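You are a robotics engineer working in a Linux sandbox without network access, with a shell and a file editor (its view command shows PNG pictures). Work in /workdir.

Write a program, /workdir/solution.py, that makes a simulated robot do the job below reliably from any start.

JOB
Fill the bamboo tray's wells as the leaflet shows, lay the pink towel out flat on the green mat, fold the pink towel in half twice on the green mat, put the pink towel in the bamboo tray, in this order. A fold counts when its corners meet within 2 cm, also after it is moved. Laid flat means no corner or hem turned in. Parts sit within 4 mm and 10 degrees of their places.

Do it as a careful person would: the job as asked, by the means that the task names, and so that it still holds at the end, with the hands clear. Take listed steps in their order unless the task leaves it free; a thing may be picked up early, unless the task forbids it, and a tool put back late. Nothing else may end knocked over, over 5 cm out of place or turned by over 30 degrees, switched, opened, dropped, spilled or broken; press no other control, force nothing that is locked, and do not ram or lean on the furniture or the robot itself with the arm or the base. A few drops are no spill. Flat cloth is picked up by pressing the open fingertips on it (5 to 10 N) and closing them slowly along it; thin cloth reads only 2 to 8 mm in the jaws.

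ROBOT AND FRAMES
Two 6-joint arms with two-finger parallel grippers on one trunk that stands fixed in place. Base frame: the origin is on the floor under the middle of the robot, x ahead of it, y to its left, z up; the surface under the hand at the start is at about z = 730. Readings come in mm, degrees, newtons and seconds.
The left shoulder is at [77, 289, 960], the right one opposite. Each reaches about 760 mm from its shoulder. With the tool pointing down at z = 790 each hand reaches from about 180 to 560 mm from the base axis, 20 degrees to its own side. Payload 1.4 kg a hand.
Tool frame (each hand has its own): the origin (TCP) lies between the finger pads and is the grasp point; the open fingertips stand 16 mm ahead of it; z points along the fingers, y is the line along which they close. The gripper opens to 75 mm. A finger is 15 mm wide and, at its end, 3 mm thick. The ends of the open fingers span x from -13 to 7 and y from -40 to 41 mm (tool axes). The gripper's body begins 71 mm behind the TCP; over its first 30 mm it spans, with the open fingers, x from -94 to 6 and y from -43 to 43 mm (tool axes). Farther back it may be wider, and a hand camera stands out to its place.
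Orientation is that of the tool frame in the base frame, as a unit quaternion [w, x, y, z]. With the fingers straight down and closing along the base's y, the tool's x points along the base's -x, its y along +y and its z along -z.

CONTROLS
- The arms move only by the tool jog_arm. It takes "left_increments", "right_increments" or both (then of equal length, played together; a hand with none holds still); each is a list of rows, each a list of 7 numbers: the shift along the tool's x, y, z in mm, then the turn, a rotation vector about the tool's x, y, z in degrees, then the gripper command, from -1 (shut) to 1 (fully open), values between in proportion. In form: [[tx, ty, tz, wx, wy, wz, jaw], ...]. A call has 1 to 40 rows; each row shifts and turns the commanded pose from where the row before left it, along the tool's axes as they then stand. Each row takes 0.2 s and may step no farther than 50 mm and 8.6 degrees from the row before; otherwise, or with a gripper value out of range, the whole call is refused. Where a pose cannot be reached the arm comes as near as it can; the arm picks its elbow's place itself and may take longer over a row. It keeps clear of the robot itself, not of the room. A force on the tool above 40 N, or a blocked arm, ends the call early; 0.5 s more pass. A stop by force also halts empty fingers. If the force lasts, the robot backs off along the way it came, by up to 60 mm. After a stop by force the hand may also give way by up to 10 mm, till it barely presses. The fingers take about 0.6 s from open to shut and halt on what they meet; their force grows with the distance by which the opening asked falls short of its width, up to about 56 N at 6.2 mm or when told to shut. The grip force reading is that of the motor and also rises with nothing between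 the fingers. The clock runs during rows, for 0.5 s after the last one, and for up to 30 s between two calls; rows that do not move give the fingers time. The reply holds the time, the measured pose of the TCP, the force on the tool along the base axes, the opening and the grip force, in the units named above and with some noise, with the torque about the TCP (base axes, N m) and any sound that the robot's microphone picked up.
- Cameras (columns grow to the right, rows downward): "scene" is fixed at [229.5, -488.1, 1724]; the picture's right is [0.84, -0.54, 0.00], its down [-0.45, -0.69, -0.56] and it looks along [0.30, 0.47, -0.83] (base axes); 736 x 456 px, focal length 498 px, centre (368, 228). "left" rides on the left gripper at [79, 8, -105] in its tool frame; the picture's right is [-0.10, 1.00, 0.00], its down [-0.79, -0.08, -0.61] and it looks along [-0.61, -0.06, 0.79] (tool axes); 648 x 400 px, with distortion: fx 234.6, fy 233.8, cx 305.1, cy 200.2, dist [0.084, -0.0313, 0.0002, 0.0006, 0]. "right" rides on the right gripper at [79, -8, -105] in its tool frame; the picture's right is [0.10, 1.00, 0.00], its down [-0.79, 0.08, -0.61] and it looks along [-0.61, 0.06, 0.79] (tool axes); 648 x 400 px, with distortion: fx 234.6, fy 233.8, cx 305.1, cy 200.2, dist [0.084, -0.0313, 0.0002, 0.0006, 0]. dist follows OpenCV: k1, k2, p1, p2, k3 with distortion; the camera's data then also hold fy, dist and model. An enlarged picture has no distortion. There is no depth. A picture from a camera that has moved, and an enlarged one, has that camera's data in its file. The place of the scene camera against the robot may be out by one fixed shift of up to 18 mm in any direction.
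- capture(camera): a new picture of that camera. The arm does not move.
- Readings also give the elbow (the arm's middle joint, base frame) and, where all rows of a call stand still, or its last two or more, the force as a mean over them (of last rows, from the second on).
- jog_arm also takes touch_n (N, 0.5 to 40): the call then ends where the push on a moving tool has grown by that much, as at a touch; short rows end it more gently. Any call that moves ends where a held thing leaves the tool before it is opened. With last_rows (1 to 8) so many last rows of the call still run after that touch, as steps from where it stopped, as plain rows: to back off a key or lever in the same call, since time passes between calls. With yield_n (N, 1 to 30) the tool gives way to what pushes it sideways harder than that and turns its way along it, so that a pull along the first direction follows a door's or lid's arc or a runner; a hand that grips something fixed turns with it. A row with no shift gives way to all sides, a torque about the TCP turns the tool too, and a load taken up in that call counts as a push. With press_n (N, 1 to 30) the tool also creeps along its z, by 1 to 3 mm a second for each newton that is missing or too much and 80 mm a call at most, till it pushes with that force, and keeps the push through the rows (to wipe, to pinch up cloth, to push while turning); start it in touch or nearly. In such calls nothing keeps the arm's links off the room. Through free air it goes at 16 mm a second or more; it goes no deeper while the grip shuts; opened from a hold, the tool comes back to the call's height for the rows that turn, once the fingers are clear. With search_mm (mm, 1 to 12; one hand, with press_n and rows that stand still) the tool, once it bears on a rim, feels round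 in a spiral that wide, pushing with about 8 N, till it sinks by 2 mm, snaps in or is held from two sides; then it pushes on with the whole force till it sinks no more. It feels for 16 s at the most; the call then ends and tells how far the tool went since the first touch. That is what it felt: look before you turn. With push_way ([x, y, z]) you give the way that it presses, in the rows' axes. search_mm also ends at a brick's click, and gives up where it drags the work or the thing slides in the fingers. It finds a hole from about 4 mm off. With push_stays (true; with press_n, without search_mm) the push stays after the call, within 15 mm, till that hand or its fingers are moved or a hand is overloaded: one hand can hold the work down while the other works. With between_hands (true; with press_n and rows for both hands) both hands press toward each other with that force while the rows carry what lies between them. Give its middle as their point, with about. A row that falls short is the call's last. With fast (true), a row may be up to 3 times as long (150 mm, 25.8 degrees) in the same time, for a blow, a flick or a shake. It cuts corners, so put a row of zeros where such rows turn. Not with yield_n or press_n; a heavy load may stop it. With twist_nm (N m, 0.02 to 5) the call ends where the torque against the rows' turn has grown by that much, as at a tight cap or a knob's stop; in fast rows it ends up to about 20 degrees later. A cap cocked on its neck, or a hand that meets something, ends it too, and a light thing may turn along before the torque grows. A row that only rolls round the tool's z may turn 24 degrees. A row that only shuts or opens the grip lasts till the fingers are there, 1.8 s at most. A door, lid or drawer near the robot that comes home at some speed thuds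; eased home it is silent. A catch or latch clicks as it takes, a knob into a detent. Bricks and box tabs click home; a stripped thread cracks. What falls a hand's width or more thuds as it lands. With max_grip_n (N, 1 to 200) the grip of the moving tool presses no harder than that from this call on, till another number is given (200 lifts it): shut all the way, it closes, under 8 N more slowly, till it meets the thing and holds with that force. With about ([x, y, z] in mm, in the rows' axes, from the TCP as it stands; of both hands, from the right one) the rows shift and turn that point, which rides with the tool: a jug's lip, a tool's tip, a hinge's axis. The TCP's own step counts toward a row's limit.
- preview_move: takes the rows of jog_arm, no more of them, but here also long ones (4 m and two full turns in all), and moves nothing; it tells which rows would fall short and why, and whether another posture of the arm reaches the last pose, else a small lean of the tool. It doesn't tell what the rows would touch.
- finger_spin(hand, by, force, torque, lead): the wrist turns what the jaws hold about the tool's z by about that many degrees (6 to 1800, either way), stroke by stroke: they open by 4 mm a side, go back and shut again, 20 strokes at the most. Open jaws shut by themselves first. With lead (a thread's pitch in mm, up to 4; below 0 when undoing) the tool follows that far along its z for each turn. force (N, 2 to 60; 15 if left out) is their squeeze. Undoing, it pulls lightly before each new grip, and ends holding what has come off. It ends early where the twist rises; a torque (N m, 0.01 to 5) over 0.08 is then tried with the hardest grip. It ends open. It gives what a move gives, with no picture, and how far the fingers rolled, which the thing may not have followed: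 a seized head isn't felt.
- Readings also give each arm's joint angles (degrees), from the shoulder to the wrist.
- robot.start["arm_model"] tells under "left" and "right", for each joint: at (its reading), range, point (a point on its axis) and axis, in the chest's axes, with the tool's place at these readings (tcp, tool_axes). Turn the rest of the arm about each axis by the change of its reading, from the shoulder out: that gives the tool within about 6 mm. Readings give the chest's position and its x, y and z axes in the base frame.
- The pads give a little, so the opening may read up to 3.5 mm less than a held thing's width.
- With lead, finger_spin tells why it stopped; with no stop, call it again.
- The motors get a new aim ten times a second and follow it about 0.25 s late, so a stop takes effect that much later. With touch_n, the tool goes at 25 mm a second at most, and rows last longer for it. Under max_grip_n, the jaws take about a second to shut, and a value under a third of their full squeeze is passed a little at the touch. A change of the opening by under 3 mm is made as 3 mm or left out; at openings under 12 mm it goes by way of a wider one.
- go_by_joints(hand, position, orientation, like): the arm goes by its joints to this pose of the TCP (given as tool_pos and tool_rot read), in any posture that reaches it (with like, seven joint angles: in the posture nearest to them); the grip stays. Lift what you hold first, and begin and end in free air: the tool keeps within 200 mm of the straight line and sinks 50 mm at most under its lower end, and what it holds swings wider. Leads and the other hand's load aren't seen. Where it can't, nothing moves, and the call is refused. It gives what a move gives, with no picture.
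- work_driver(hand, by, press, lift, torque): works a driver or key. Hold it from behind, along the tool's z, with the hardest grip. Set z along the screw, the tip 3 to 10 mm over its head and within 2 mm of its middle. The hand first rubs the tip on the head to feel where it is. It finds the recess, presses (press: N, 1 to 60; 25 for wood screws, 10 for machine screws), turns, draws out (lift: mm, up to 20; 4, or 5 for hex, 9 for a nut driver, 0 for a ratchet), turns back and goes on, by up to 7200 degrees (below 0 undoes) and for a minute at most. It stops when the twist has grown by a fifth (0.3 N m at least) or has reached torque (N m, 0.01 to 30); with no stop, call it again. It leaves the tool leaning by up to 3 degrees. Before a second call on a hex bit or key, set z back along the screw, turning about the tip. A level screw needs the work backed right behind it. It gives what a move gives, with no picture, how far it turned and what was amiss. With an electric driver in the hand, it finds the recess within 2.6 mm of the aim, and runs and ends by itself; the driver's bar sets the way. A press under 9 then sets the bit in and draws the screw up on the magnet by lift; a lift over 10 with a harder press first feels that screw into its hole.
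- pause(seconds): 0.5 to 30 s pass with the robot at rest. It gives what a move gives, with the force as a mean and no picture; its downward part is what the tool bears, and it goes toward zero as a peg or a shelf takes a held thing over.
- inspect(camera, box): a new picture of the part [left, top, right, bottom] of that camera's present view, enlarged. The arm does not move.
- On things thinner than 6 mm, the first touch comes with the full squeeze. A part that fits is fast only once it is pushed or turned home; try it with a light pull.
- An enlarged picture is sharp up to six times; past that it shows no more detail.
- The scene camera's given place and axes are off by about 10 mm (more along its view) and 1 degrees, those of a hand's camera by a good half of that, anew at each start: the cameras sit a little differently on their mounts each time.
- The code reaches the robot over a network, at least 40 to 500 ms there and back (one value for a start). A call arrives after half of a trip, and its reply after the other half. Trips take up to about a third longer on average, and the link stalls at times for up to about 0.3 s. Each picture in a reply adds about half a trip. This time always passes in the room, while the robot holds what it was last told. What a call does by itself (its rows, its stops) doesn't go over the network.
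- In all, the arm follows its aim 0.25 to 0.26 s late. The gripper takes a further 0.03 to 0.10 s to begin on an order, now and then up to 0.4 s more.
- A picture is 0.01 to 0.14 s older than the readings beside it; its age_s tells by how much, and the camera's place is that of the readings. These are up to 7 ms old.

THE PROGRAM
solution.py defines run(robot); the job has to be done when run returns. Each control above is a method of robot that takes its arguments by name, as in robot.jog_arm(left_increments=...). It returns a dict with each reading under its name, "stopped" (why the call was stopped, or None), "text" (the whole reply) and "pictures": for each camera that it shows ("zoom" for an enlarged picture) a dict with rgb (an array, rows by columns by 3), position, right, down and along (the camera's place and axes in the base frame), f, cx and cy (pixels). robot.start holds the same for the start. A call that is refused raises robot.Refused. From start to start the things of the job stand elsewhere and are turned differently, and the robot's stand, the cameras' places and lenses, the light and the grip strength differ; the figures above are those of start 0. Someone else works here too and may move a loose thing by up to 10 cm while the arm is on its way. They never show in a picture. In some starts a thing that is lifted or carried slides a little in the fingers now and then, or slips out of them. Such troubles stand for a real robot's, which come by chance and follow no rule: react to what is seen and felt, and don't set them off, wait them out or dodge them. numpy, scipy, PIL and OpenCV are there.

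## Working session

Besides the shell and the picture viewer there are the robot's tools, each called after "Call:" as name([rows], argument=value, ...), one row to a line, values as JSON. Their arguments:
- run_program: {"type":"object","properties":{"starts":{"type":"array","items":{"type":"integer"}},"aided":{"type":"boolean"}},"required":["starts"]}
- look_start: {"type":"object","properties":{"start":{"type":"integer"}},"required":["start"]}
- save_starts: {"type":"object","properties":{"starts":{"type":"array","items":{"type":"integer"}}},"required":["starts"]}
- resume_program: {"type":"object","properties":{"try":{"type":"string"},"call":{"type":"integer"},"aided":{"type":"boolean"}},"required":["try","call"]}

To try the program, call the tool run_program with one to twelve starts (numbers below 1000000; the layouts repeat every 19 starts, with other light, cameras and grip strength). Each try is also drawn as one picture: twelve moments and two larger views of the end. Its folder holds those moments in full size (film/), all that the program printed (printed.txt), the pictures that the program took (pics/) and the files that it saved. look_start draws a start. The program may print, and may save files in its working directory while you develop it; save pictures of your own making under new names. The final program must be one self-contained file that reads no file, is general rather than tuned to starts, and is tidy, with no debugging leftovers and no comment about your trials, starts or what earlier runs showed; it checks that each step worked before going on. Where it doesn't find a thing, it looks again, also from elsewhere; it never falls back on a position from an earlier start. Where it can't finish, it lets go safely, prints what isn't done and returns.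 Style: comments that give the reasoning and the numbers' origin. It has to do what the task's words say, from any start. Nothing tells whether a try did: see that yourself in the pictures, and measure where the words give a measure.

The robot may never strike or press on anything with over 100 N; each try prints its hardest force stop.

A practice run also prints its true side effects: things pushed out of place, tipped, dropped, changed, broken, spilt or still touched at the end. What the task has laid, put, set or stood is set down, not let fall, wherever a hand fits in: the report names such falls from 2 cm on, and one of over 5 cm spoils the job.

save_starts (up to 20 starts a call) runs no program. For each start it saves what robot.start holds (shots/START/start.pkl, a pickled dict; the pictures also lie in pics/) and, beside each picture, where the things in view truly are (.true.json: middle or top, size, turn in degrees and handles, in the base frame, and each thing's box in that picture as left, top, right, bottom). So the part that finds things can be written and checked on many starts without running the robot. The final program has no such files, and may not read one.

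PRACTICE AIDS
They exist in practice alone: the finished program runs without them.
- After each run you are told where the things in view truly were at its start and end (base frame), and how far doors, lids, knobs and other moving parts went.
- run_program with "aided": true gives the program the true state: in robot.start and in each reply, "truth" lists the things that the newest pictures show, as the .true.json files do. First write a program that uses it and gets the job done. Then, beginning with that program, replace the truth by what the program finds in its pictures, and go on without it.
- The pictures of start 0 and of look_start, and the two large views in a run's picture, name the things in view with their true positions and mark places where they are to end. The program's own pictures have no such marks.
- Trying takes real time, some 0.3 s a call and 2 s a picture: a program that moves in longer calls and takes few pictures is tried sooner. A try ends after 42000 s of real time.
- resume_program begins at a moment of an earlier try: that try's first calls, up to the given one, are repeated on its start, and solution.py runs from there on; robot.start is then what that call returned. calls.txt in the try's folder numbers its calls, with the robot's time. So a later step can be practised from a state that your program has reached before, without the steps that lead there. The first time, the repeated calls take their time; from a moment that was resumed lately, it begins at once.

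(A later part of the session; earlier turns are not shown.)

```bash
cd /workdir && cat exphead.py devhead.py p9_run.py build.py qs.py lg last
```

```text
def corners(): return truth('pink towel','own_corners')
def tw(tag):
    if not _D['truth']: return
    C=corners(); note('TOWEL',tag,C.round().astype(int).tolist(),truth('pink towel','lies_open'),'top',truth('pink towel','top_z'),'sides',[int(length(C[i]-C[(i+1)%4])) for i in range(4)],[int(length(C[i]-C[i+2])) for i in range(2)])
def shot(rig,tag,P=None,rad=330):
    scene(rig,tag,corners().mean(0) if P is None else P,rad); tw(tag)
def ccal(rig): return to_base(rig.calibration.mat,corners()-at_height(truth('green mat','top'),0))
def own(rig,hand,tag): keep(tag,rig.snap(hand,(145,50,465,250)))
def park(rig,h): rig.travel({h:mirrored(h,(330,300,1230),0,45,0)})
NAMES=['base coat bottle','colour coat bottle','gloss coat bottle','nail oil bottle','sanding block']
USE_TRUTH=[False]
def dev_in_tray(rig,name):
    """true place of a thing, carried over to the calibration's frame by way of the tray"""
    T=truth('bamboo tray'); tp=vec(T[0],T[1],float(truth('bamboo tray','yaw')))
    for t in _D['truth']:
        if t['name']=='bamboo tray' and 'centre' in t: tp[2]=t['yaw']
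    return to_base(rig.calibration.tray,from_base(tp,truth(name)))
def dev_spots(rig,spots,first=0):
    if not _D['truth'] or any(truth(n) is None for n in NAMES): return spots
    tr=[dev_in_tray(rig,n)-37*Z for n in NAMES[first:first+len(spots)]]
    note('SPOTERR',[((f-t)[:2].round().astype(int).tolist(),round(float(s),2)) for (f,s),t in zip(spots,tr)])
    return [(at_height(t,ground_at(rig.calibration.tray,t)),1) for t in tr] if USE_TRUTH[0] else spots
def dev_held(rig,held,tag,number=None,look=False):
    f=held.foot(); s=''; t=''
    if number is not None: s=(f-well_of(rig.calibration,number))@turn(Z*rig.calibration.tray[2])
    if look and _D['truth']:
        n=NAMES[PARTS.index(held.part)]
        t=('true centre-model',(dev_in_tray(rig,n)-37*Z-f)@rig.pose(held.hand)[1],'tilt',truth(n,'tilt'))
    note('HELD',tag,'w',rig.width[held.hand],held.foot_in_tool if tag=='gripped' else s,'F',rig.reply.get(held.hand+'_ft_force'),*t)
def variant(**d):
    L=open('/workdir/queue.txt').read().strip().split('\n'); open('/workdir/queue.txt','w').write('\n'.join(L[1:]))
    v=eval('dict('+L[0]+')'); note('VAR',v); d.update(v); return type('V',(),d)
def old(rig): rig.calibration.empty_wells=set(range(5)); rig.standing=[(0,0,*TRAY_HALF)]
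def quad(tag,ref=0,order=(0,3,2,1),way=Y):
    """corners from bottom to top: (along way, across, height)"""
    C=corners(); s=np.cross(way,Z); P=C[:,:2]; mx=max(length(P[i]-P[j]) for i in range(4) for j in range(4))
    note('Q',tag,*[(int(round((C[k]-C[ref])@way)),int(round((C[k]-C[ref])@s)),int(C[k][2]-730)) for k in order],'max',int(round(mx)),'ref',C[ref][:2].round())
def dev_quad(tag,way):
    if not _D['truth']: return
    C=corners(); o=np.argsort(C[:,2]); s=np.cross(way,Z); P=C[:,:2]; mx=max(length(P[i]-P[j]) for i in range(4) for j in range(4))
    note('Q',tag,*[(int(round((C[k]-C[o[0]])@way)),int(round((C[k]-C[o[0]])@s)),int(C[k][2]-730)) for k in o],'max',int(round(mx)))
def dev_pinch(rig,hand,tag,p):
    s=''
    if tag=="shut": keep(tag,rig.snap(hand),tip=tip_of(rig,hand),width=rig.width[hand])
    if _D['truth'] and tag!='above':
        C=ccal(rig); t=tip_of(rig,hand); A=rig.pose(hand)[1]; h=unit(at_height(-A[:,0],0))
        for k in np.argsort(length(C-t))[:2]:
            if length(C[k]-t)<170: s+=f' c{k}'+str(vec((C[k]-t)@h,(C[k]-t)@np.cross(Z,h),C[k][2]-730).round())
    if tag!='above': note('PINCH',hand,tag,tip_of(rig,hand)-p,'w',rig.width[hand],s)
def dev_hang(rig):
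    for hand in HANDS:
        keep('hang',rig.snap(hand),tip=tip_of(rig,hand),width=rig.width[hand])
    if not _D['truth']: return True
    for hand in HANDS:
        C=ccal(rig); t=tip_of(rig,hand)
        note('HANG',hand,*[f'c{k}'+str((C[k]-t).round())+f' {length(C[k]-t):.0f}' for k in np.argsort(length(C-t))[:2]])
    return True
def dev_sheet(rig,done,cloth,sh):
    note('SHEET',done,'area',int(cloth.area/1000),'L',sh.lengths.round(),'W',sh.widths.round(),'gaps',sh.gaps.ravel().round(),'wav',round(float(sh.waviness),1),'mid',sh.middle[:2].round(),'dir',round(bearing(sh.along)))
    if not _D['truth']: return
    tw('seen'); C=corners()
    if done==1:
        for k in np.argsort(C[:,2])[:4]:
            j=min((j for j in range(4) if j!=k),key=lambda j:length(C[j]-C[k]))
            if (C[j][2],j)>(C[k][2],k): note('F1',round(float((C[j]-C[k])@sh.along)),round(float((C[j]-C[k])@sh.across)))
    if done>=2: dev_quad('seen',sh.along)
def dev_look(rig,tag,along,hand='left'):
    if _D['truth']: keep(tag,rig.snap(hand),tip=tip_of(rig,hand),width=rig.width[hand]); dev_quad(tag,along)
def dev_end(rig,strip,guess,seen,swing):
    if not _D['truth']: return
    C=ccal(rig); A=np.stack([strip.along,strip.across]).T; _KEPT[-1].update(tag='end',tip=tip_of(rig,'left'),width=rig.width['left'])
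    note('END','seen-guess',(seen-guess)@A,'swing',swing,'true-seen',[((C[k]-seen)@A).round() for k in np.argsort(C[:,2])[:2]])
def qpinch(rig,hand,point,axes,opening,force):
    rig.travel({hand: tip_pose(point + 60 * Z, axes)}, {hand: opening})
    above = tip_pose(point + (18 + 10 * abs(axes[2, 0]) + opening / 2 * abs(axes[2, 1])) * Z, axes)
    rig.move({hand: [above]}, 120, {hand: opening}); rig.settle({hand: above}, within=1.5, tries=2)
    for _ in range(4):
        before = tip_of(rig, hand)[2]
        press_down(rig, hand, force, [opening] * 8)
        if tip_of(rig, hand)[2] > before - 1.5 or tip_of(rig, hand)[2] < MAT_Z + 2: break
    openings = np.linspace(opening, 0, 9)[1:]
    while len(openings) and not press_down(rig, hand, force, openings):
        openings = openings[1:][openings[1:] < rig.width[hand] - 2]
def dev_regrip(rig,hand,force):
    g=lambda:(rig.width[hand],rig.reply[hand+'_gripper_force'])
    if rig.width[hand]<1 or g()[1]>30: return
    a=g(); rig.grip({hand:0},max_grip_n=45); b=g(); c=None
    if b[1]<30:
        rig.grip({hand:0},max_grip_n=200); press_down(rig,hand,force,[14,0,0]); c=g()
    note('REGRIP',a,b,c)
def dev_fold(rig,tag):
    if not _D['truth']: return True
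    C=ccal(rig); s=''
    for h in HANDS:
        t=tip_of(rig,h); ks=[k for k in range(4) if (C[k][1]>C[:,1].mean())==(h=='left')]
        if tag=='hang': _D[h]=sorted(ks,key=lambda k:length(C[k]-t))
        a,b=_D[h]; s+=f' | {h[0]} w{rig.width[h]} '+(f'held{(C[a]-t).round()} ' if tag in('hang','down') else '')+(f'top-bot {(C[a]-C[b])[:2].round()} z{C[a][2]-730:.0f},{C[b][2]-730:.0f}' if tag in('down','free') else f'low{(C[b]-730*Z).round()}')
    note('FOLD',tag,s)
    if hasattr(rig,'scene0') and tag in _D.get('show',()): scene(rig,tag,at_height(C.mean(0),780),300)
    return True
def dev_below(rig,below):
    if _D['truth']: note('BELOW',*[None if below[h] is None else (below[h]-ccal(rig)[_D[h][1]]).round() for h in HANDS])
def dev_span(rig,tag):
    note('SPAN',tag,length(tip_of(rig,'left')-tip_of(rig,'right')),*[(rig.width[h],rig.reply[h+'_gripper_force'],rig.reply[h+'_ft_force'][1]) for h in HANDS]); tw(tag); return True
def dev_f1(rig,tag):
    note('LEAN',*[round(float(np.degrees(np.arcsin(-rig.pose(h)[1][0,2])))) for h in HANDS])

def eye_pose(rig,hand,eye,target):
    m,ma=rig.calibration.camera_in_tool(hand); best=None
    for h,p,r in itertools.product(range(-180,180,15),range(-30,51,10),(0,-20,20,-40,40)):
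        A=attitude(h,p,r); P=eye-A@m; l=(target-eye)@A@ma
        if l[2]<=0: continue
        ac,dn=l[0]/l[2],l[1]/l[2]
        if abs(ac)>0.8 or not -0.6<dn<-0.25 or (P+A@TIP)[2]<MAT_Z+45: continue
        c=abs(ac)*30+abs(p)/2+abs(r)/2+abs(wrap(h-bearing(-rig.pose(hand)[1][:,0])))/10
        if (best is None or c<best[0]) and rig.room(hand,P,A)>1: best=c,P,A
    return best and best[1:]
def dev_views(rig,hand,corner,along):
    if not _D['truth']: return
    corner=at_height(ccal(rig).mean(0),MAT_Z+12); across=np.cross(along,Z); d=0.8*along-0.6*across
    for tag,out,up in (('T',30,230),('B',190,220)):
        pose=eye_pose(rig,hand,corner+out*d+up*Z,corner)
        if pose is None: note('noview',tag); continue
        rig.travel({hand:pose},{hand:75},rest=2)
        p=rig.look(hand); _KEPT[-1].update(tag='v'+tag,along=along)
        pts=[corner+a*along+b*across+z*Z for a in(-60,35) for b in(-35,60) for z in(-12,20)]
        rig.close_up(p,pts,2); _KEPT[-1].update(tag='z'+tag,along=along)
def last_cloth(run,call,rig):
    K=_pk.load(open(f'/workdir/runs/{run}/kept.pkl','rb')); d=[k for k in K if k['tag']=='cloth' and k['n']<=call][-1]
    c=Cloth.__new__(Cloth); c.outline=d['outline']; c.area=d['area']; c.z=d['outline'][0,2]; c.mat=rig.calibration.mat.copy(); return c
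def layers(): 
    if 'order' not in _D: _D['order']=np.argsort(corners()[:,2])
    return _D['order']
def lq(tag,way):
    C=corners(); o=layers(); s=np.cross(way,Z); P=C[:,:2]; mx=max(length(P[i]-P[j]) for i in range(4) for j in range(4))
    note('Q',tag,*[(int(round((C[k]-C[o[0]])@way)),int(round((C[k]-C[o[0]])@s)),int(C[k][2]-730)) for k in o],'max',int(round(mx)))

import random as _rnd
_R=_rnd.SystemRandom(); FORCE=[2]; EXTRA=[2]; MOVES=24
BITE=[32,(44,54),42]; TOUCH=['old']; UNDO=[70]
def dev_choose():
    BITE[:]=_R.choice([[32,(44,54),42],[27,(34,44,54),35],[27,(34,44,54),35]]) if not _D.get('undone') else [27,(34,44,54),35]
    TOUCH[0]=_R.choice(['A','B'])
def dev_touch(far):
    if TOUCH[0]=='A': return (far,272,0),(far-120,212,0),(100,115,0)
    if TOUCH[0]=='B': return (far-5,262,0),(far-70,232,0),(105,115,0)
    return (far - 50, 245, 0), (110, 110, 0)
def dev_side(): return _D.pop('side',None)
def dev_accept(done,tried):
    if done==0:
        note('FLAT'); tried.clear(); _D['undone']=False
        if EXTRA[0]: EXTRA[0]-=1; _D['side']=bool(_R.random()<0.4); return False
    return True
_apart=corners_apart
def corners_apart(rig,packet,floor):
    g=_apart(rig,packet,floor); note('GAP',g); dev_quad('gap',packet.along)
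    if FORCE[0]: FORCE[0]-=1; note('FORCED'); UNDO[0]=_R.choice([40,70]); _D['undone']=True; return 99
    return g
import pickle as _pk, time as _time, os as _os, traceback as _tb, copy as _copy
import numpy as _np
_np.set_printoptions(suppress=True, linewidth=200, precision=1)
_LOG=open('log.txt','w'); _KEPT=[]; _STATES={}; _D={'n':0,'t':0,'truth':None,'rig':None,'t0':_time.time()}
def note(*a):
    _LOG.write(f"#{_D['n']} {_D['t']:.0f}s "+' '.join(str(round(x,1)) if isinstance(x,float) else str(x) for x in a)+'\n'); _LOG.flush()
def keep(tag,picture,**extra):
    d={k:v for k,v in picture.__dict__.items() if k!='rgb'}
    d.update(extra); d.update(tag=tag,n=_D['n'],truth=_D['truth'],rgb=picture.rgb.round().astype('uint8'))
    import cv2
    d['rgb']=cv2.imencode('.png',d['rgb'])[1]
    if _D['rig'] is not None: d['state']=_D['rig'].calibration.state.copy()
    _KEPT.append(d)
def truth(name,key='centre'):
    for t in _D['truth'] or []:
        if t['name']==name and key in t: return _np.array(t[key])
class Proxy:
    def __init__(s,robot): s._r=robot; s.start=robot.start; s.Refused=robot.Refused; _D['truth']=robot.start.get('truth')
    def __getattr__(s,name):
        f=getattr(s._r,name)
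        def call(**k):
            if _D['rig'] is not None:
                _STATES[_D['n']]=_copy.deepcopy({a:b for a,b in _D['rig'].__dict__.items() if a not in('robot','reply','calibration')}|{'cal':_D['rig'].calibration.__dict__})
            _D['n']+=1; r=f(**k); _D['t']=r.get('t',_D['t'])
            if r.get('truth'):
                old={(t['name'],'centre' in t):t for t in _D['truth'] or []}; old.update({(t['name'],'centre' in t):t for t in r['truth']}); _D['truth']=list(old.values())
            if name not in('capture','inspect'):
                extra=[l[:170] for l in r['text'].split('\n') if not l.startswith(('left_','right_','chest','t:','right joints','left joints'))]
                hs=[h for h in('left','right') if h+'_increments' in k]
                note('  jog',len(k.get(hs[0]+'_increments')) if hs else name,{a:b for a,b in k.items() if 'incr' not in a} or '',*[f"{h[0]} {r[h+'_tool_pos']} F{r[h+'_ft_force']} w{r[h+'_width']} g{r[h+'_gripper_force']}" for h in hs],extra or '')
            return r
        return call
def scene(rig,tag='scene',P=None,rad=300):
    if P is None: d=rig.robot.capture(camera='scene')['pictures']['scene']; rig.scene0={k:v for k,v in d.items() if k!='rgb'}
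    else:
        c=rig.scene0; dd=_np.array(P,float)-c['position']; z=dd@c['along']; u=c['cx']+c['f']*(dd@c['right'])/z; v=c['cy']+c['f']*(dd@c['down'])/z; r=c['f']*rad/z
        u=min(max(u,20),716); v=min(max(v,20),436)
        d=rig.robot.inspect(camera='scene',box=[int(x) for x in(max(0,u-r),max(0,v-r*.62),min(736,u+r),min(456,v+r*.62))])['pictures']['zoom']
    keep(tag,Picture(d))
def make_rig(robot,resume=None):
    robot=Proxy(robot)
    if resume is None:
        rig=Rig(robot); rig.scene0={k:v for k,v in robot.start['pictures']['scene'].items() if k!='rgb'}
    else:
        st=_pk.load(open(f'/workdir/runs/{resume[0]}/states.pkl','rb'))[resume[1]]
        rig=Rig.__new__(Rig); rig.calibration=Calibration.__new__(Calibration); rig.calibration.__dict__.update(st.pop('cal')); rig.__dict__.update(st); rig.robot=robot; _D['n']=resume[1]
        rig._read(robot.start); rig.aim=dict(rig.joints)
    _D['rig']=rig; return rig
def finish():
    if _D['rig'] is not None: _STATES[_D['n']]=_copy.deepcopy({a:b for a,b in _D['rig'].__dict__.items() if a not in('robot','reply','calibration')}|{'cal':_D['rig'].calibration.__dict__})
    note('real time',_time.time()-_D['t0']); _pk.dump(_KEPT,open('kept.pkl','wb')); _pk.dump(_STATES,open('states.pkl','wb'))


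# ---------------------------------------------------------------------------------------------
# The job
# ---------------------------------------------------------------------------------------------

def run(robot):
    rig = Rig(robot)
    rig = make_rig(robot)  # DEV
    left_to_do = "the wells are not all filled, and the towel is not folded and in the tray"
    try:
        pictures = survey(rig)
        heap = Cloth(pictures, rig.calibration.mat, MAT_Z + LAYER)
        fill_wells(rig)
        left_to_do = "the towel is not folded and in the tray"
        rig.standing = [(0, WELL_V, 100, 20)]
        apart = fold_towel(rig, heap.outline[::15] if heap.area
                           else circle(at_height(heap.mat, MAT_Z), 200, 12)[:, 0])
        print("The job is done." if apart <= 20 else
              f"Not done: the towel is in the tray, but its corners are {apart:.0f} mm apart.")
    except (Trouble, robot.Refused) as trouble:
        note(_tb.format_exc())  # DEV
        print(f"Not done: {left_to_do} ({trouble}).")
    try:
        release(rig)
        rig.travel({hand: rest_pose(hand) for hand in HANDS}, {hand: FULL_OPENING for hand in HANDS})
    except (Trouble, robot.Refused) as trouble:
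        print(f"The hands could not be brought to rest ({trouble}).")
import sys,glob,re
mode=sys.argv[1] if len(sys.argv)>1 else 'dev'
parts=sorted(glob.glob('p[1-8]_*.py'))
body=''.join(open(p).read() for p in parts)
if mode=='final':
    src=open('p0_doc.py').read()+body+open('p9_run.py').read()
    src=''.join(l for l in src.splitlines(True) if not l.rstrip().endswith('# DEV'))
else:
    src=open('devhead.py').read()+body+open('exphead.py').read()+open('p9_run.py' if mode=='dev' else mode).read()
    src+='''
_run=run
def run(robot):
    try: _run(robot)
    except Exception as e: note(_tb.format_exc()); print('EXC',repr(e)[:200])
    finally: finish()
'''
open('solution.py','w').write(src); compile(src,'solution.py','exec')
open('lib.py','w').write('def note(*a):\n    if VERBOSE[0]: print(*a)\nVERBOSE=[0]\ndef keep(*a,**k): pass\n'+body)
"""qs.py run...: one line per fold attempt"""
import re,glob,sys
for f in sorted(sum((glob.glob(f'runs/{r}_*/log.txt') for r in sys.argv[1:]),[])):
    L=open(f).read().split('\n'); out=f.split('/')[1][2:].replace('start','')
    for l in L:
        t=l.split(' ',2)[-1]
        q=lambda:' '.join(f'{a},{b}' for a,b,c in re.findall(r'\((-?\d+), (-?\d+), (-?\d+)\)',t)[1:])+' m'+t.split('max ')[1]
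        if t.startswith('VAR'): out+=' '+t[4:].replace('skew ','k')
        elif t.startswith('PAIR'): pass
        elif t.startswith('TOW '): out+=' T'
        elif t.startswith('SPREAD'): out+=' '+('O' if 'True' in t else 'I')+('s' if '[27' in t else 'b')+t[-1]
        elif t.startswith('FLAT'): out+='*'
        elif t.startswith('LEAN'): out+=' |F'
        elif t.startswith('F1'): out+=' '+','.join(t.split()[1:])
        elif t.startswith('W '): out+=' w'+t.split()[1]
        elif t.startswith('Q unrolled'): out+=' |U '+q()
        elif t.startswith('Q before'): out+=' |B '+q()
        elif t.startswith('Q free'): out+=' |T '+q()
        elif t.startswith('GAP'): out+=' g'+t.split()[1]
        elif t.startswith('UNDO'): out+=' ||undo'+t.split()[2]+t.split()[3]
        elif t.startswith('OPEN'): out+=' O'
        elif t.startswith('ONE'): out+=' ONE'
        elif t.startswith('SHEET 0'): out+=' '+t.split()[3]
        elif t.startswith('TROUBLE'): out+=' !'
    print(out)
#!/bin/bash
# lg run [pattern] : log without noise
f=$(ls -d /workdir/runs/*$1 | tail -1); grep -v -e ' observe ' -e ' fits ' $f/log.txt | grep -E "${2:-.}" | cut -c1-${3:-200}
#!/bin/bash
# last n regex [width]: logs of the last n runs
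for f in $(ls -d /workdir/runs/* | tail -$1); do echo "== $(basename $f)"; grep -v -e ' observe ' -e ' fits ' $f/log.txt | grep -E "$2" | cut -c1-${3:-200}; done
```

```bash
cd /workdir && ./lg 102_start51 . 170 | grep -v '  jog' | sed -n '/SHEET 0/,$p' | tail -40; ls runs/102_start51
```

```text
#265 428s shift [0 1] 0.1 0.7
#270 438s PINCH left pressed [0.9 0.7 4.7] w 43.5  c0[-18.  30.   1.]
#272 445s PINCH left shut [ 2.1 -0.   4.7] w 5.3  c0[-18.  14.   1.]
#274 450s shift [ 3 25] 5.4 0.5
#276 451s shift [ 9 25] 5.7 0.5
#287 474s SHEET 0 area 106 L [404. 397.] W [254. 280.] gaps [7. 7. 5. 7.] wav 9.8 mid [413. 138.] dir 88
#287 474s TOWEL seen [[279, 348, 733], [282, -57, 737], [525, -60, 737], [550, 347, 734]] 0.91 top 761.0 sides [405, 243, 407, 271] [476, 484]
#287 474s PAIR 46.0 [283.5 338.  735. ] [281.4 -55.6 735. ] False [5.0, 5.0]
#287 474s PAIR 19.2 [552.1 335.2 735. ] [539.3 -67.5 735. ] True [0.0, 0.0]
#290 479s shift [0 1] 0.3 0.7
#295 488s PINCH left pressed [ 0.9 -0.6  4.8] w 33.6  c0[-17.  24.   1.]
#298 497s PINCH left shut [ 1.1 -0.3  4.9] w 4.8  c0[-18.  11.   1.]
#300 501s shift [25 25] 5.4 0.5
#302 503s shift [11 25] 5.3 0.4
#304 505s shift [15 25] 5.2 0.5
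#315 528s SHEET 0 area 106 L [415. 408.] W [255. 280.] gaps [11.  1.  8.  6.] wav 10.3 mid [410. 138.] dir 88
#315 528s TOWEL seen [[276, 350, 733], [280, -52, 737], [525, -58, 736], [546, 352, 734]] 0.92 top 759.0 sides [402, 245, 410, 270] [477, 483]
#315 528s PAIR 24.4 [283.  343.4 735. ] [277.5 -55.4 735. ] False [5.0, 10.0]
#315 528s PAIR 19.7 [550.2 337.3 735. ] [537.8 -65.9 735. ] True [0.0, 0.0]
#318 533s shift [1 0] 0.3 0.7
#323 541s PINCH left pressed [-1.6 -0.3  5.9] w 34.4  c3[ 4. 26.  3.]
#325 545s PINCH left shut [ 0.8 -2.7  6. ] w 3.6  c3[7. 9. 3.]
#327 549s shift [2 8] 1.3 0.7
#332 558s PINCH right pressed [1.4 1.1 5.5] w 34.4  c2[-10. -26.   1.]
#334 562s PINCH right shut [6.  7.1 6.4] w 4.4  c2[-11. -13.   2.]
#334 562s SPREAD True 326.0 [27, (34, 44, 54), 35] A
#336 569s SPAN hang 340.9 (3.6, 55.6, -1.1) (4.2, 55.4, 2.9)
#336 569s TOWEL hang [[191, 346, 788], [259, -17, 841], [224, -34, 1013], [230, 330, 1008]] 0.17 top 1036.0 sides [373, 176, 364, 224] [442, 386]
#337 574s SPAN laid 345.3 (3.4, 55.0, -1.4) (4.2, 55.4, -1.6)
#337 574s TOWEL laid [[278, 350, 734], [296, -59, 755], [533, -38, 737], [543, 336, 733]] 0.92 top 759.0 sides [409, 238, 374, 265] [464, 466]
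#354 617s Traceback (most recent call last):
  File "solution.py", line 2524, in run
    apart = fold_towel(rig, heap.outline[::15] if heap.area
                       else circle(at_height(heap.mat, MAT_Z), 200, 12)[:, 0])
  File "solution.py", line 2317, in fold_towel
    cloth = see_towel(rig, expected, 2**folds)
  File "solution.py", line 1776, in see_towel
    raise Trouble("the towel cannot be seen whole")
<run_path>.Trouble: the towel cannot be seen whole
#355 621s real time 1067.3
calls.txt
film
film.png
kept.pkl
log.txt
pics
printed.txt
solution.py
states.pkl
```

```bash
cd /workdir && cat p1_base.py p3_move.py
```

```text
import collections
import itertools
import math

import cv2
import numpy as np
from scipy import ndimage, stats
from scipy.sparse import csgraph

# ---------------------------------------------------------------------------------------------
# Geometry. Millimetres, degrees and newtons; base frame unless a name says otherwise.
# ---------------------------------------------------------------------------------------------

HANDS = ("left", "right")
X, Y, Z = np.eye(3)
MAT_Z = 730.0  # the table's height, from the job's text
TIP_AHEAD = 16.0  # the fingertips stand this far ahead of the TCP, from the job's text


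class Trouble(Exception):
    """A step that cannot be finished; the text says why."""


def vec(*numbers):
    return np.array(numbers, float)


def length(v):
    return np.linalg.norm(v, axis=-1)


def unit(v):
    return v / (length(v)[..., None] + 1e-9)


def at_height(point, z):
    return vec(point[0], point[1], z)


def bearing(v):
    return math.degrees(math.atan2(v[1], v[0]))


def toward(angle):
    return vec(math.cos(math.radians(angle)), math.sin(math.radians(angle)), 0)


def wrap(angle, period=360.0):
    return (angle + period / 2) % period - period / 2


def ramp(x, zero, one):
    """0 at `zero`, 1 at `one`, linear between and flat outside."""
    return np.clip((x - zero) / (one - zero), 0, 1)


def turn(rotation_vector):
    return cv2.Rodrigues(np.radians(np.asarray(rotation_vector, float)))[0]


def turn_vector(rotation):
    """Inverse of turn(), for turns of less than half a circle."""
    axis = (rotation - rotation.T)[[2, 0, 1], [1, 2, 0]] / 2
    return unit(axis) * math.degrees(math.atan2(length(axis), (np.trace(rotation) - 1) / 2))


def from_quaternion(q):
    angle = 2 * math.atan2(length(vec(*q[1:])), q[0])
    return turn(unit(vec(*q[1:])) * math.degrees(angle))


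def attitude(heading, pitch=0.0, roll=0.0):
    """Tool axes with the fingers down and the hand's camera looking toward `heading`; then the
    fingertips are swung forward by `pitch` and toward the tool's +y by `roll`."""
    return turn(Z * heading) @ turn(Y * -pitch) @ turn(X * roll) @ np.diag([-1.0, 1.0, -1.0])


def leaning(rotation, way, angle):
    """`rotation` with the fingertips swung by `angle` toward the level direction `way`."""
    return turn(np.cross(unit(at_height(way, 0)), Z) * angle) @ rotation


def to_base(pose, points):
    """Points given in a flat frame (x, y, yaw) on the table, in the base frame."""
    return np.asarray(points, float) @ turn(Z * pose[2]).T + at_height(pose, 0)


def from_base(pose, points):
    return (np.asarray(points, float) - at_height(pose, 0)) @ turn(Z * pose[2])


# ---------------------------------------------------------------------------------------------
# The arms. The links are the distances between the joint points of robot.start["arm_model"].
# ---------------------------------------------------------------------------------------------

ARM_BASE = {"left": vec(60, 300, 960), "right": vec(60, -300, 960)}
BEAM_FRONT, BEAM_TOP = 135.0, 900.0  # the beam that carries the arms
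SHOULDER_OUT, UPPER_ARM, FOREARM, WRIST_LINK = 20.0, 264.0, vec(-60, 0, 245), 74.0
WRIST_TO_TCP = vec(44, 0, 166.2)
CAMERA_AT = {"left": vec(79, 8, -105), "right": vec(79, -8, -105)}
# The joints' ranges less a few degrees for the calibration offsets. The elbow is straight at 14
# degrees and is kept well short of that, where the arm would be weak along its length.
JOINT_LOW = vec(-135, -80, 26, -85, -80, -113)
JOINT_HIGH = vec(135, 110, 160, 85, 80, 113)


def forward(hand, q):
    """The TCP's place and axes at these joint angles."""
    axes = turn(Z * q[0])
    place = ARM_BASE[hand] + axes[:, 0] * SHOULDER_OUT
    for angle, link in zip(q[1:4], (Z * UPPER_ARM, FOREARM, Z * WRIST_LINK)):
        axes = axes @ turn(Y * angle)
        place = place + axes @ link
    axes = axes @ turn(X * q[4]) @ turn(Z * q[5])
    return place + axes @ WRIST_TO_TCP, axes


def inverse(hand, place, axes):
    """Joint angles for a pose, elbow up; a pose too far away gives a straight elbow."""
    wrist = place - axes @ WRIST_TO_TCP - ARM_BASE[hand]
    yaw = bearing(wrist)
    m = turn(Z * -yaw) @ axes
    pitch = math.atan2(m[0, 2], m[2, 2]) % (2 * math.pi)
    out = math.hypot(wrist[0], wrist[1]) - SHOULDER_OUT - WRIST_LINK * math.sin(pitch)
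    up = wrist[2] - WRIST_LINK * math.cos(pitch)
    forearm = math.hypot(FOREARM[0], FOREARM[2])
    bend = math.acos(max(-1, min(1, (out**2 + up**2 - UPPER_ARM**2 - forearm**2)
                                 / (2 * UPPER_ARM * forearm))))
    shoulder = math.atan2(out, up) - math.atan2(forearm * math.sin(bend),
                                                UPPER_ARM + forearm * math.cos(bend))
    elbow = bend - math.atan2(FOREARM[0], FOREARM[2])
    side, roll = math.asin(max(-1, min(1, -m[1, 2]))), math.atan2(m[1, 0], m[1, 1])
    return vec(yaw, *np.degrees([shoulder, elbow, pitch - shoulder - elbow, side, roll]))


def joint_room(q):
    """Degrees to the nearest joint limit; below zero the pose is out of reach."""
    return float(np.minimum(q - JOINT_LOW, JOINT_HIGH - q).min())


def behind_beam(points, eye):
    """Whether the beam hides the points from a camera at `eye`."""
    part = np.clip((BEAM_TOP + 5 - points[..., 2]) / (eye[2] - points[..., 2]), 0, 1)
    return points[..., 0] + part * (eye[0] - points[..., 0]) < BEAM_FRONT + 12


# ---------------------------------------------------------------------------------------------
# Moving. All poses here are true ones; the calibration turns them into the robot's own.
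# ---------------------------------------------------------------------------------------------

# How far friction leaves each joint behind its command, measured on moves through free air.
LAG = vec(0.08, 0.28, 0.2, 0.42, 0.35, 0.42)
ROW_SECONDS, ROWS_A_CALL = 0.2, 40
FULL_OPENING = 75.0
PARTS_TOP = 816.0  # no part stands higher, in the tray or in its well
# The hand's bulk in tool axes, from the job's text: fingertips, the corners of the gripper's
# body with its rails, the camera, and the wrist's motors.
HAND_POINTS = np.array(
    [(x, y, 16) for x in (-13, 7) for y in (-12, 12)]
    + [(x, y, z) for x in (-94, 6) for y in (-55, 55) for z in (-71, -101)]
    + [(x, y, z) for x in (62, 102) for y in (-28, 28) for z in (-85, -128)]
    + [(-44 + x, y, -180) for x, y in ((-70, 0), (70, 0), (0, -70), (0, 70))], float)


def eased(count):
    """`count` fractions up to 1 that speed up over the first two rows and slow down over the last
    three, so that the soft joints do not overshoot and what hangs in the hand does not swing."""
    k = np.arange(count)
    speed = np.minimum(1, np.minimum((k + 1) / 2.5, (count - k) / 3.5))
    return np.cumsum(speed) / speed.sum()


class Rig:
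    """The robot, with what is known about it and the table."""

    def __init__(self, robot):
        self.robot = robot
        self.calibration = Calibration(robot.start)
        self.leaflet = None
        self.standing = [(0, 0, *TRAY_HALF)]  # where parts stand in the tray: u, v and half sizes
        self.missed = collections.defaultdict(list)  # for each part, where it was sought in vain
        self.joints, self.width, self.jaw, self.aim = {}, {}, {}, {}
        self._read(robot.start)
        for hand in HANDS:
            self.aim[hand] = self.joints[hand]
            self.jaw[hand] = min(self.width[hand] + 0.5, FULL_OPENING)

    def _read(self, reply):
        self.reply = reply
        for hand in HANDS:
            if hand + "_tool_pos" in reply:
                self.joints[hand] = inverse(hand, vec(*reply[hand + "_tool_pos"]),
                                            from_quaternion(reply[hand + "_tool_rot"]))
                self.width[hand] = reply[hand + "_width"]

    def pose(self, hand):
        return forward(hand, self.joints[hand] + self.calibration.offsets(hand))

    def joints_for(self, hand, place, axes):
        return inverse(hand, place, axes) - self.calibration.offsets(hand)

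    def room(self, hand, place, axes):
        """How freely the hand can take this pose: the least of its joints' room (degrees) and of
        half its distance (mm) from the things around. Below zero it can't."""
        q = self.joints_for(hand, place, axes)
        if joint_room(q) < 0:
            return joint_room(q)
        points = place + HAND_POINTS @ axes.T
        # The robot keeps its hands off the beam by its own readings, and 11 mm farther than here.
        read_place, read_axes = forward(hand, q)
        both = np.vstack([points, read_place + HAND_POINTS @ read_axes.T - 11 * X])
        gaps = [np.maximum(both[:, 0] - BEAM_FRONT - 15, both[:, 2] - BEAM_TOP - 10).min(),
                points[4:, 2].min() - MAT_Z - 8]
        # It does not keep the camera off the shoulder and the upper arm, 55 mm in radius.
        upper_arm = UPPER_ARM * (turn(Z * q[0]) @ turn(Y * q[1]))[:, 2]
        from_shoulder = points - ARM_BASE[hand]
        part = np.clip(from_shoulder @ upper_arm / UPPER_ARM**2, 0, 1)
        gaps.append(length(from_shoulder - part[:, None] * upper_arm).min() - 80)
        if self.leaflet is not None:
            # It leans back by about 25 degrees and is 265 mm high; 15 mm are kept from it.
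            u, v, z = from_base(self.leaflet, points).T
            gaps.append(np.max([0.4 * (z - MAT_Z) - u, abs(v) - LEAFLET_HALF,
                                z - MAT_Z - 265], 0).min() - 15)
        u, v, z = from_base(self.calibration.tray, points[4:]).T
        for at_u, at_v, half_u, half_v, top in [(0, 0, *TRAY_HALF, RACK_Z)] + [
                (*box, PARTS_TOP) for box in self.standing]:
            gaps.append(np.max([abs(u - at_u) - half_u, abs(v - at_v) - half_v, z - top], 0).min() - 6)
        return min(joint_room(q), min(gaps) / 2)

    def _rows(self, hand, joint_rows, openings):
        """jog_arm rows that lead the joints through these angles. Each joint is commanded ahead
        by its lag, to the side that it moves to. Also gives how far each joint last went one way."""
        before = self.joints[hand]
        lead, run = self.aim[hand] - before, np.zeros(6)
        place, axes = forward(hand, before + lead)
        rows = []
        for q, opening in zip(joint_rows, openings):
            step = q - before
            run = np.where(step * run < 0, 0, run) + step
            lead = lead + (LAG * np.sign(step) - lead) * (1 - np.exp(-abs(step) / 0.2))
            new_place, new_axes = forward(hand, q + lead)
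            rows.append([*((new_place - place) @ axes), *turn_vector(axes.T @ new_axes),
                         2 * opening / FULL_OPENING - 1])
            before, place, axes = q, new_place, new_axes
        self.aim[hand], self.jaw[hand] = before + lead, openings[-1]
        return [[round(float(number), 4) for number in row] for row in rows], run

    def play(self, joint_rows, openings=None, rest=0, **options):
        """Runs rows of joint angles for one hand or both, then `rest` still rows. `openings`
        gives a hand's opening in mm, as one number or one for each row. True if nothing stopped it."""
        rows, runs = {}, {}
        for hand, qs in joint_rows.items():
            opening = np.broadcast_to((openings or {}).get(hand, self.jaw[hand]), len(qs))
            rows[hand], runs[hand] = self._rows(hand, [*qs] + [qs[-1]] * rest,
                                                [*opening] + [opening[-1]] * rest)
        for first in range(0, len(qs) + rest, ROWS_A_CALL):
            self._read(self.robot.jog_arm(**{hand + "_increments": some[first:first + ROWS_A_CALL]
                                             for hand, some in rows.items()}, **options))
            if self.reply["stopped"]:
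                break
        # The command itself is not reported. After a stop or a press it is where the hand is;
        # otherwise a joint that has been moving shows by how much the reckoning has drifted.
        for hand, run in runs.items():
            lead, due = self.aim[hand] - self.joints[hand], LAG * np.sign(run)
            lead = np.where(abs(run) > 1, due + np.clip((lead - due) / 2, -LAG, LAG),
                            np.clip(lead, -1.5 * LAG, 1.5 * LAG))
            self.aim[hand] = self.joints[hand] + lead * (not self.reply["stopped"]
                                                         and "press_n" not in options)
        return not self.reply["stopped"]

    def move(self, paths, speed=150.0, openings=None, rest=0, **options):
        """Leads one hand or both in straight lines through lists of poses, equally many for each.
        `speed` is in mm a second; turning by a degree takes as long as going 5 mm."""
        keys = {hand: [self.pose(hand), *poses] for hand, poses in paths.items()}
        legs = np.max([[max(length(b[0] - a[0]), 5 * length(turn_vector(a[1].T @ b[1])), 1e-3)
                        for a, b in zip(poses, poses[1:])] for poses in keys.values()], 0)
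        steady = legs.sum() / (speed * ROW_SECONDS)
        count = math.ceil(steady + min(2.2, 2 * steady))
        phases = np.interp(eased(count) * legs.sum(), np.r_[0, np.cumsum(legs)],
                           range(len(legs) + 1))
        joint_rows = {hand: [] for hand in keys}
        for hand, poses in keys.items():
            for phase in phases:
                leg = min(int(phase), len(legs) - 1)
                (a, a_axes), (b, b_axes), part = poses[leg], poses[leg + 1], phase - leg
                q = self.joints_for(hand, a + part * (b - a),
                                    a_axes @ turn(part * turn_vector(a_axes.T @ b_axes)))
                if joint_room(q) < min(-3, joint_room(self.joints[hand]) - 1):
                    note("out of reach", hand, a + part * (b - a), q)  # DEV
                    raise Trouble(f"the way is out of the {hand} arm's reach")
                joint_rows[hand].append(q)
        return self.play(joint_rows, openings, rest, **options)

    def _arc(self, hand, goal, count, bulge):
        """Joint angles from here to the goal's, which always stays within reach. The way is lifted
        where it would dip below the lower of its ends, and bulges (outward, upward) in its middle."""
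        start, rows = self.joints[hand], []
        floor = min(forward(hand, start)[0][2], forward(hand, goal)[0][2], 900)
        for part in eased(count):
            q = start + part * (goal - start)
            place, axes = forward(hand, q)
            place = at_height(place, max(place[2], floor))
            rows.append(inverse(hand, place + math.sin(math.pi * part)
                                * (bulge[0] * toward(q[0]) + bulge[1] * Z), axes))
        return rows

    def travel(self, goals, openings=None, rest=1):
        """Takes empty hands to poses, each by the first way that has room, or else the roomiest."""
        ways = {}
        for hand, pose in goals.items():
            goal, options = self.joints_for(hand, *pose), []
            enough = min(0, self.room(hand, *self.pose(hand)), self.room(hand, *pose)) - 1
            for bulge in ((0, 0), (0, 60), (60, 40), (-60, 60), (120, 60), (60, 140), (-60, 140)):
                options.append((min(self.room(hand, *forward(hand, q + self.calibration.offsets(hand)))
                                    for q in self._arc(hand, goal, 20, bulge)), bulge))
                if options[-1][0] >= enough:
                    break
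            if len(options) > 1: note("bulge", hand, options)  # DEV
            ways[hand] = goal, max(options)[1]
        for count in range(3, 120):
            joint_rows, longest = {}, 0
            for hand, (goal, bulge) in ways.items():
                joint_rows[hand] = self._arc(hand, goal, count, bulge)
                poses = [forward(hand, q) for q in [self.joints[hand], *joint_rows[hand]]]
                longest = max([longest] + [max(length(b[0] - a[0]) / 44,
                                               length(turn_vector(a[1].T @ b[1])) / 6.8)
                                           for a, b in zip(poses, poses[1:])])
            if longest <= 1:  # rows stay short of jog_arm's limits, with the lead added
                break
        if not self.play(joint_rows, openings, rest):
            raise Trouble("an arm was stopped on its way: " + self.reply["stopped"])

    def settle(self, goals, within=1.0, tries=4):
        """Corrects until the readings put the fingertips within so many mm of their goals."""
        for _ in range(tries):
            off = {hand: [pose] for hand, pose in goals.items()
                   if length(self.pose(hand)[0] - pose[0]) > within}
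            if not off:
                return
            self.move(off, speed=60)

    def shift(self, offsets, speed=100.0, **options):
        """Moves hands by offsets, without turning them."""
        return self.move({hand: [(self.pose(hand)[0] + offset, self.pose(hand)[1])]
                          for hand, offset in offsets.items()}, speed, **options)

    def grip(self, openings, **options):
        """Only opens or shuts: each hand goes through its openings (mm), one a row."""
        openings = {hand: np.atleast_1d(some) for hand, some in openings.items()}
        return self.play({hand: [self.joints[hand]] * len(some) for hand, some in openings.items()},
                         openings, **options)

    def snap(self, hand, box=None):
        """A picture from a hand's camera; with `box`, that part of it enlarged."""
        if box is None:
            data = self.robot.capture(camera=hand)["pictures"][hand]
        else:
            data = self.robot.inspect(camera=hand, box=[int(b) for b in box])["pictures"]["zoom"]
        return self.calibration.take(data, hand)

    def look(self, hand):
        """A whole picture with the hand itself blacked out, placed by the edges it shows."""
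        picture = self.snap(hand)
        picture.rgb[picture.hand_mask(self.width[hand])] = 0
        self.calibration.loosen_tray()
        picture.fitted = self.calibration.observe(picture)
        keep("look", picture)  # DEV
        return picture

    def close_up(self, picture, points, margin):
        """An enlarged picture of the points, from where the whole `picture` was just taken."""
        pixels = picture.project(np.asarray(points))
        low = np.clip(pixels.min(0) - margin, 0, picture.size - 40)
        high = np.clip(pixels.max(0) + margin, low + 40, picture.size)
        close = self.snap(picture.hand, [*low, *high])
        keep("close", close)  # DEV
        return close


# ---------------------------------------------------------------------------------------------
# The first look round
# ---------------------------------------------------------------------------------------------

SIDE = {"left": 1, "right": -1}
TIPS_BOX = (195, 110, 415, 246)  # holds both open fingertips wherever the camera sits on its mount
# Views for the left hand, mirrored for the right: place, heading, pitch and roll. They are high
# above the table, on its near half, and differ in every joint so that the offsets show.
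SURVEY_VIEWS = (((260, 210, 1000), 0, 8, 0), ((330, 330, 990), -50, 10, 12),
                ((300, 170, 960), 35, 5, -12), ((370, 260, 930), -10, 12, 0))
SPARE_VIEWS = (((300, 480, 1000), -20, 12, 0), ((380, 180, 1020), 60, 15, 0))


def mirrored(hand, place, heading, pitch, roll):
    s = SIDE[hand]
    return vec(*place) * (1, s, 1), attitude(s * heading, pitch, s * roll)


def rest_pose(hand):
    """Above the near edge of the table on the hand's own side, out of the other's way."""
    return mirrored(hand, (250, 400, 980), 10, 5, 0)


def fit_best(calibration, part, spread, guesses, pictures, outline):
    """Fits the pictures from each guess of the mat's or the tray's pose. Gives, best first, how
    many points of that outline fitted and the calibration that goes with it."""
    before, fits = (calibration.state, calibration.cov), []
    for guess in guesses:
        calibration.state, calibration.cov = before[0].copy(), before[1].copy()
        calibration.forget(part, spread, guess)
        fitted = calibration.observe(*pictures)
        fits.append((fitted[outline], calibration.state, calibration.cov))
    calibration.state, calibration.cov = before
    note("fits", guesses, [int(fit[0]) for fit in fits])  # DEV
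    return sorted(fits, key=lambda fit: -fit[0])


def adopt(calibration, fit, pictures):
    calibration.state, calibration.cov = fit[1:]
    for picture in pictures:
        calibration.observe(picture)


def fit_mat(rig, pictures):
    """Finds the mat and fits it to the pictures. Uncalibrated views disagree by centimetres, so
    besides the best placement the best one square to the robot is tried, for either hand's views."""
    guesses = [find_mat(pictures, range(-20, 21, 2)), find_mat(pictures, [0])]
    guesses += [find_mat([p for p in pictures if p.hand == hand], [0]) for hand in HANDS]
    guesses = [guess for k, guess in enumerate(guesses)
               if all(length((guess - other) * (1, 1, 6)) > 30 for other in guesses[:k])]
    best = fit_best(rig.calibration, Calibration.MAT, (25, 25, 3), guesses, pictures, 0)[0]
    found = best[0] > 35 * len(pictures)  # a true fit has 60 points a picture or more
    if found:
        adopt(rig.calibration, best, pictures)
    return found


def fit_tray(rig, pictures):
    """Finds the tray anew and fits it to the pictures. The end with the wells is the one at which
    clearly more of their rims fit."""
    pose = find_tray(pictures)
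    if pose is None:
        return False
    best, other = fit_best(rig.calibration, Calibration.TRAY, (15, 15, 4),
                           [pose, pose - 180 * Z], pictures, 2)
    found = best[0] > 30 + 1.5 * other[0]
    if found:
        adopt(rig.calibration, best, pictures)
    return found


def refit_tray(rig, pictures):
    """Fits a tray that has been shifted. Its wells may be filled by now, so the end that has them
    is taken to point about as it did."""
    pose = find_tray(pictures)
    if pose is not None:
        pose[2] = rig.calibration.tray[2] + wrap(pose[2] - rig.calibration.tray[2], 180)
        best, = fit_best(rig.calibration, Calibration.TRAY, (15, 15, 4), [pose], pictures, 1)
        if best[0] > 30 * len(pictures):
            adopt(rig.calibration, best, pictures)


def survey(rig):
    """Calibrates both hands and finds the mat, the tray and the leaflet. Gives the pictures."""
    calibration = rig.calibration
    pictures, tip_views, uncalibrated = [], {hand: [] for hand in HANDS}, set(HANDS)
    for number, view in enumerate(SURVEY_VIEWS + SPARE_VIEWS, 1):
        rig.travel({hand: mirrored(hand, *view) for hand in HANDS},
                   {hand: FULL_OPENING for hand in HANDS}, rest=2)
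        for hand in HANDS:
            pictures.append(rig.snap(hand))
            if hand in uncalibrated:
                tip_views[hand].append(rig.snap(hand, TIPS_BOX))
        if number < len(SURVEY_VIEWS):
            continue
        for hand in sorted(uncalibrated):
            tips = find_fingertips(tip_views[hand])
            if tips is not None and calibration.fit_fingertips(tip_views[hand][-1], tips):
                uncalibrated.remove(hand)
        for picture in pictures:
            calibration.pose(picture)
            if picture.hand not in uncalibrated:
                picture.rgb[picture.hand_mask(FULL_OPENING)] = 0
        if not uncalibrated and fit_mat(rig, pictures) and fit_tray(rig, pictures):
            rig.leaflet = find_leaflet(pictures)
            for picture in pictures: keep("survey", picture)  # DEV
            return pictures
    raise Trouble("the fingertips, the mat or the tray could not be made out")


def other(hand):
    return HANDS[hand == "left"]


def near_other(hand, point):
    """Whether a hand over this point would come too near the other one at its rest."""
    return length((point - rest_pose(other(hand))[0])[:2]) < 230


def look_over(rig, points, earlier=(), backs=(30, 110, 190, 270), heights=(380, 310)):
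    """Takes an empty hand to where its camera sees the most of the points, as steeply as it can
    and from another side than the earlier pictures did, and gives the picture. The camera may stand
    at these distances back from the points' middle and at these heights over the mat."""
    middle, options = points.mean(0), []
    for hand in HANDS:
        radial = bearing(middle - ARM_BASE[hand])
        mount, mount_axes = rig.calibration.camera_in_tool(hand)
        for swing, back, height in itertools.product((0, -35, 35, -70, 70), backs, heights):
            eye = at_height(middle, MAT_Z + height) - back * toward(radial + swing)
            # The picture is clear of the fingers from the tool's axis to 38 degrees ahead of it.
            axes = attitude(radial + swing, math.degrees(math.atan2(back, height)) - 19)
            pose = eye - axes @ mount, axes
            if rig.room(hand, *pose) < 3 or near_other(hand, pose[0]):
                continue
            local = (points - eye) @ axes @ mount_axes
            across, down = local[:, 0] / local[:, 2], local[:, 1] / local[:, 2]
            seen = ((abs(across) < 1.1) & (down > -0.76) & ~behind_beam(points, eye)
                    & (down < np.where(abs(across) < 0.15, 0.3, -0.15)))
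            fresh = min([length(eye - picture.place) for picture in earlier] + [220]) / 220
            options.append((seen.mean() + 0.6 * fresh - back / 1000 - abs(swing) / 700
                            - length(pose[0] - rig.pose(hand)[0]) / 4000, hand, pose))
    if not options:
        raise Trouble("no camera can be brought over the place to be looked at")
    _, hand, pose = max(options, key=lambda option: option[0])
    rig.travel({hand: pose, other(hand): rest_pose(other(hand))}, {hand: FULL_OPENING}, rest=2)
    return rig.look(hand)
```

View /workdir/runs/102_start51/film.png

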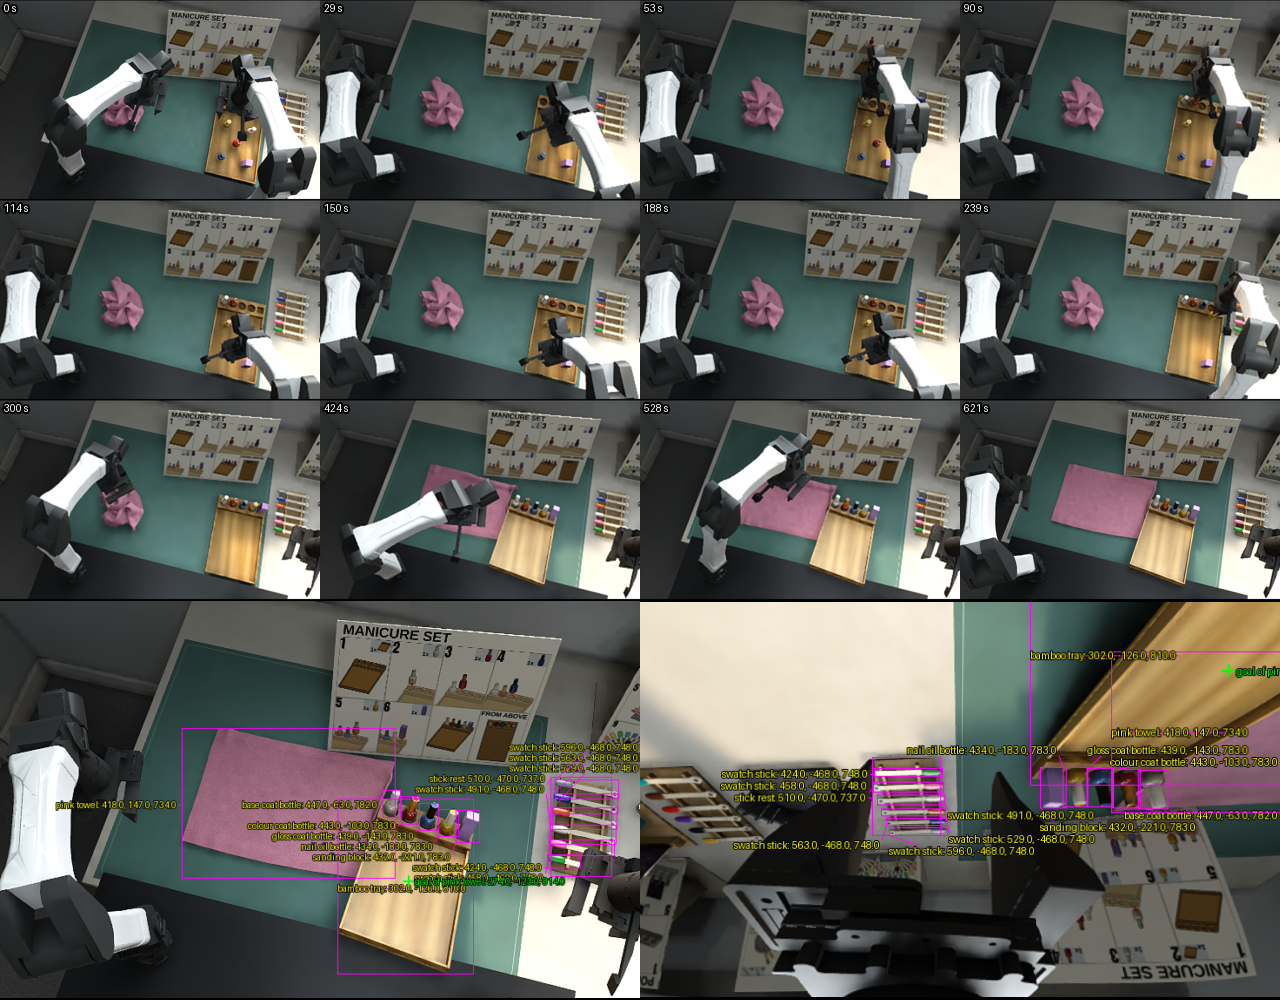

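```bash
cd /workdir && ./lg 102_start51 . 230 | sed -n '/^#337/,$p' | head -40; cat runs/102_start51/printed.txt | head
```

```text
#337 574s   jog 20  l [536.3, 319.2, 756.4] F[-4.7, -1.4, 0.9] w3.4 g55.0 r [532.5, -14.4, 760.6] F[-4.4, -1.6, 1.2] w4.2 g55.4 
#337 574s SPAN laid 345.3 (3.4, 55.0, -1.4) (4.2, 55.4, -1.6)
#337 574s TOWEL laid [[278, 350, 734], [296, -59, 755], [533, -38, 737], [543, 336, 733]] 0.92 top 759.0 sides [409, 238, 374, 265] [464, 466]
#338 580s   jog 3  l [535.3, 325.5, 756.6] F[2.5, -0.3, 1.0] w39.5 g0.1 r [536.1, -19.9, 760.0] F[2.3, 1.4, 0.7] w40.3 g0.0 
#339 582s   jog 8  l [524.5, 312.9, 810.5] F[0.9, 0.5, -0.6] w39.5 g0.0 r [516.6, -13.3, 810.7] F[-1.0, -0.4, -0.8] w40.3 g0.1 
#340 584s   jog 5  l [526.4, 309.8, 888.3] F[0.0, 0.8, -1.1] w39.5 g0.1 r [518.1, -9.0, 894.7] F[-3.3, -2.2, -1.0] w40.3 g0.2 
#341 588s   jog 19  l [297.3, 186.2, 1022.7] F[2.2, -0.4, 0.4] w74.7 g0.1 r [253.1, -397.6, 985.2] F[1.6, -0.5, 1.8] w40.3 g0.1 
#343 593s   jog 17  l [244.2, 402.9, 979.6] F[2.4, 0.6, 1.3] w74.7 g0.1 r [313.4, 18.7, 1029.9] F[1.3, 0.8, 2.6] w75.0 g0.1 
#345 596s   jog 10  l [244.7, 401.2, 976.8] F[-0.9, -0.4, -0.4] w74.7 g0.1 r [258.2, 101.3, 969.7] F[0.6, -1.3, 0.3] w75.0 g0.1 
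#347 601s   jog 20  l [323.2, 283.7, 1037.5] F[-1.5, -1.3, -0.9] w74.7 g0.1 r [256.4, -397.3, 981.1] F[2.1, -0.7, 0.4] w75.0 g0.0 
#349 606s   jog 20  l [398.3, 106.2, 946.0] F[-3.8, 1.7, -1.7] w74.7 g0.1 r [259.2, -397.5, 979.5] F[-2.0, 1.1, -0.7] w75.0 g0.0 
#351 613s   jog 25  l [412.5, 180.0, 945.5] F[-0.5, 0.2, -0.1] w74.7 g0.1 r [260.4, -396.6, 979.6] F[-0.3, -1.0, -0.3] w75.0 g0.0 
#353 617s   jog 15  l [376.8, 146.1, 946.3] F[0.2, 0.3, -0.3] w74.7 g0.2 r [259.5, -397.0, 981.1] F[2.2, -0.4, 0.5] w75.0 g0.1 
#354 617s Traceback (most recent call last):
  File "solution.py", line 2524, in run
    apart = fold_towel(rig, heap.outline[::15] if heap.area
                       else circle(at_height(heap.mat, MAT_Z), 200, 12)[:, 0])
  File "solution.py", line 2317, in fold_towel
    cloth = see_towel(rig, expected, 2**folds)
  File "solution.py", line 1776, in see_towel
    raise Trouble("the towel cannot be seen whole")
<run_path>.Trouble: the towel cannot be seen whole
#355 621s   jog 11  l [242.8, 402.8, 978.0] F[2.0, 0.6, 1.3] w74.7 g0.1 r [258.9, -397.1, 979.6] F[-0.8, 0.9, -0.6] w75.0 g0.1 
#355 621s real time 1067.3
Not done: the towel is not folded and in the tray (the towel cannot be seen whole).
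```

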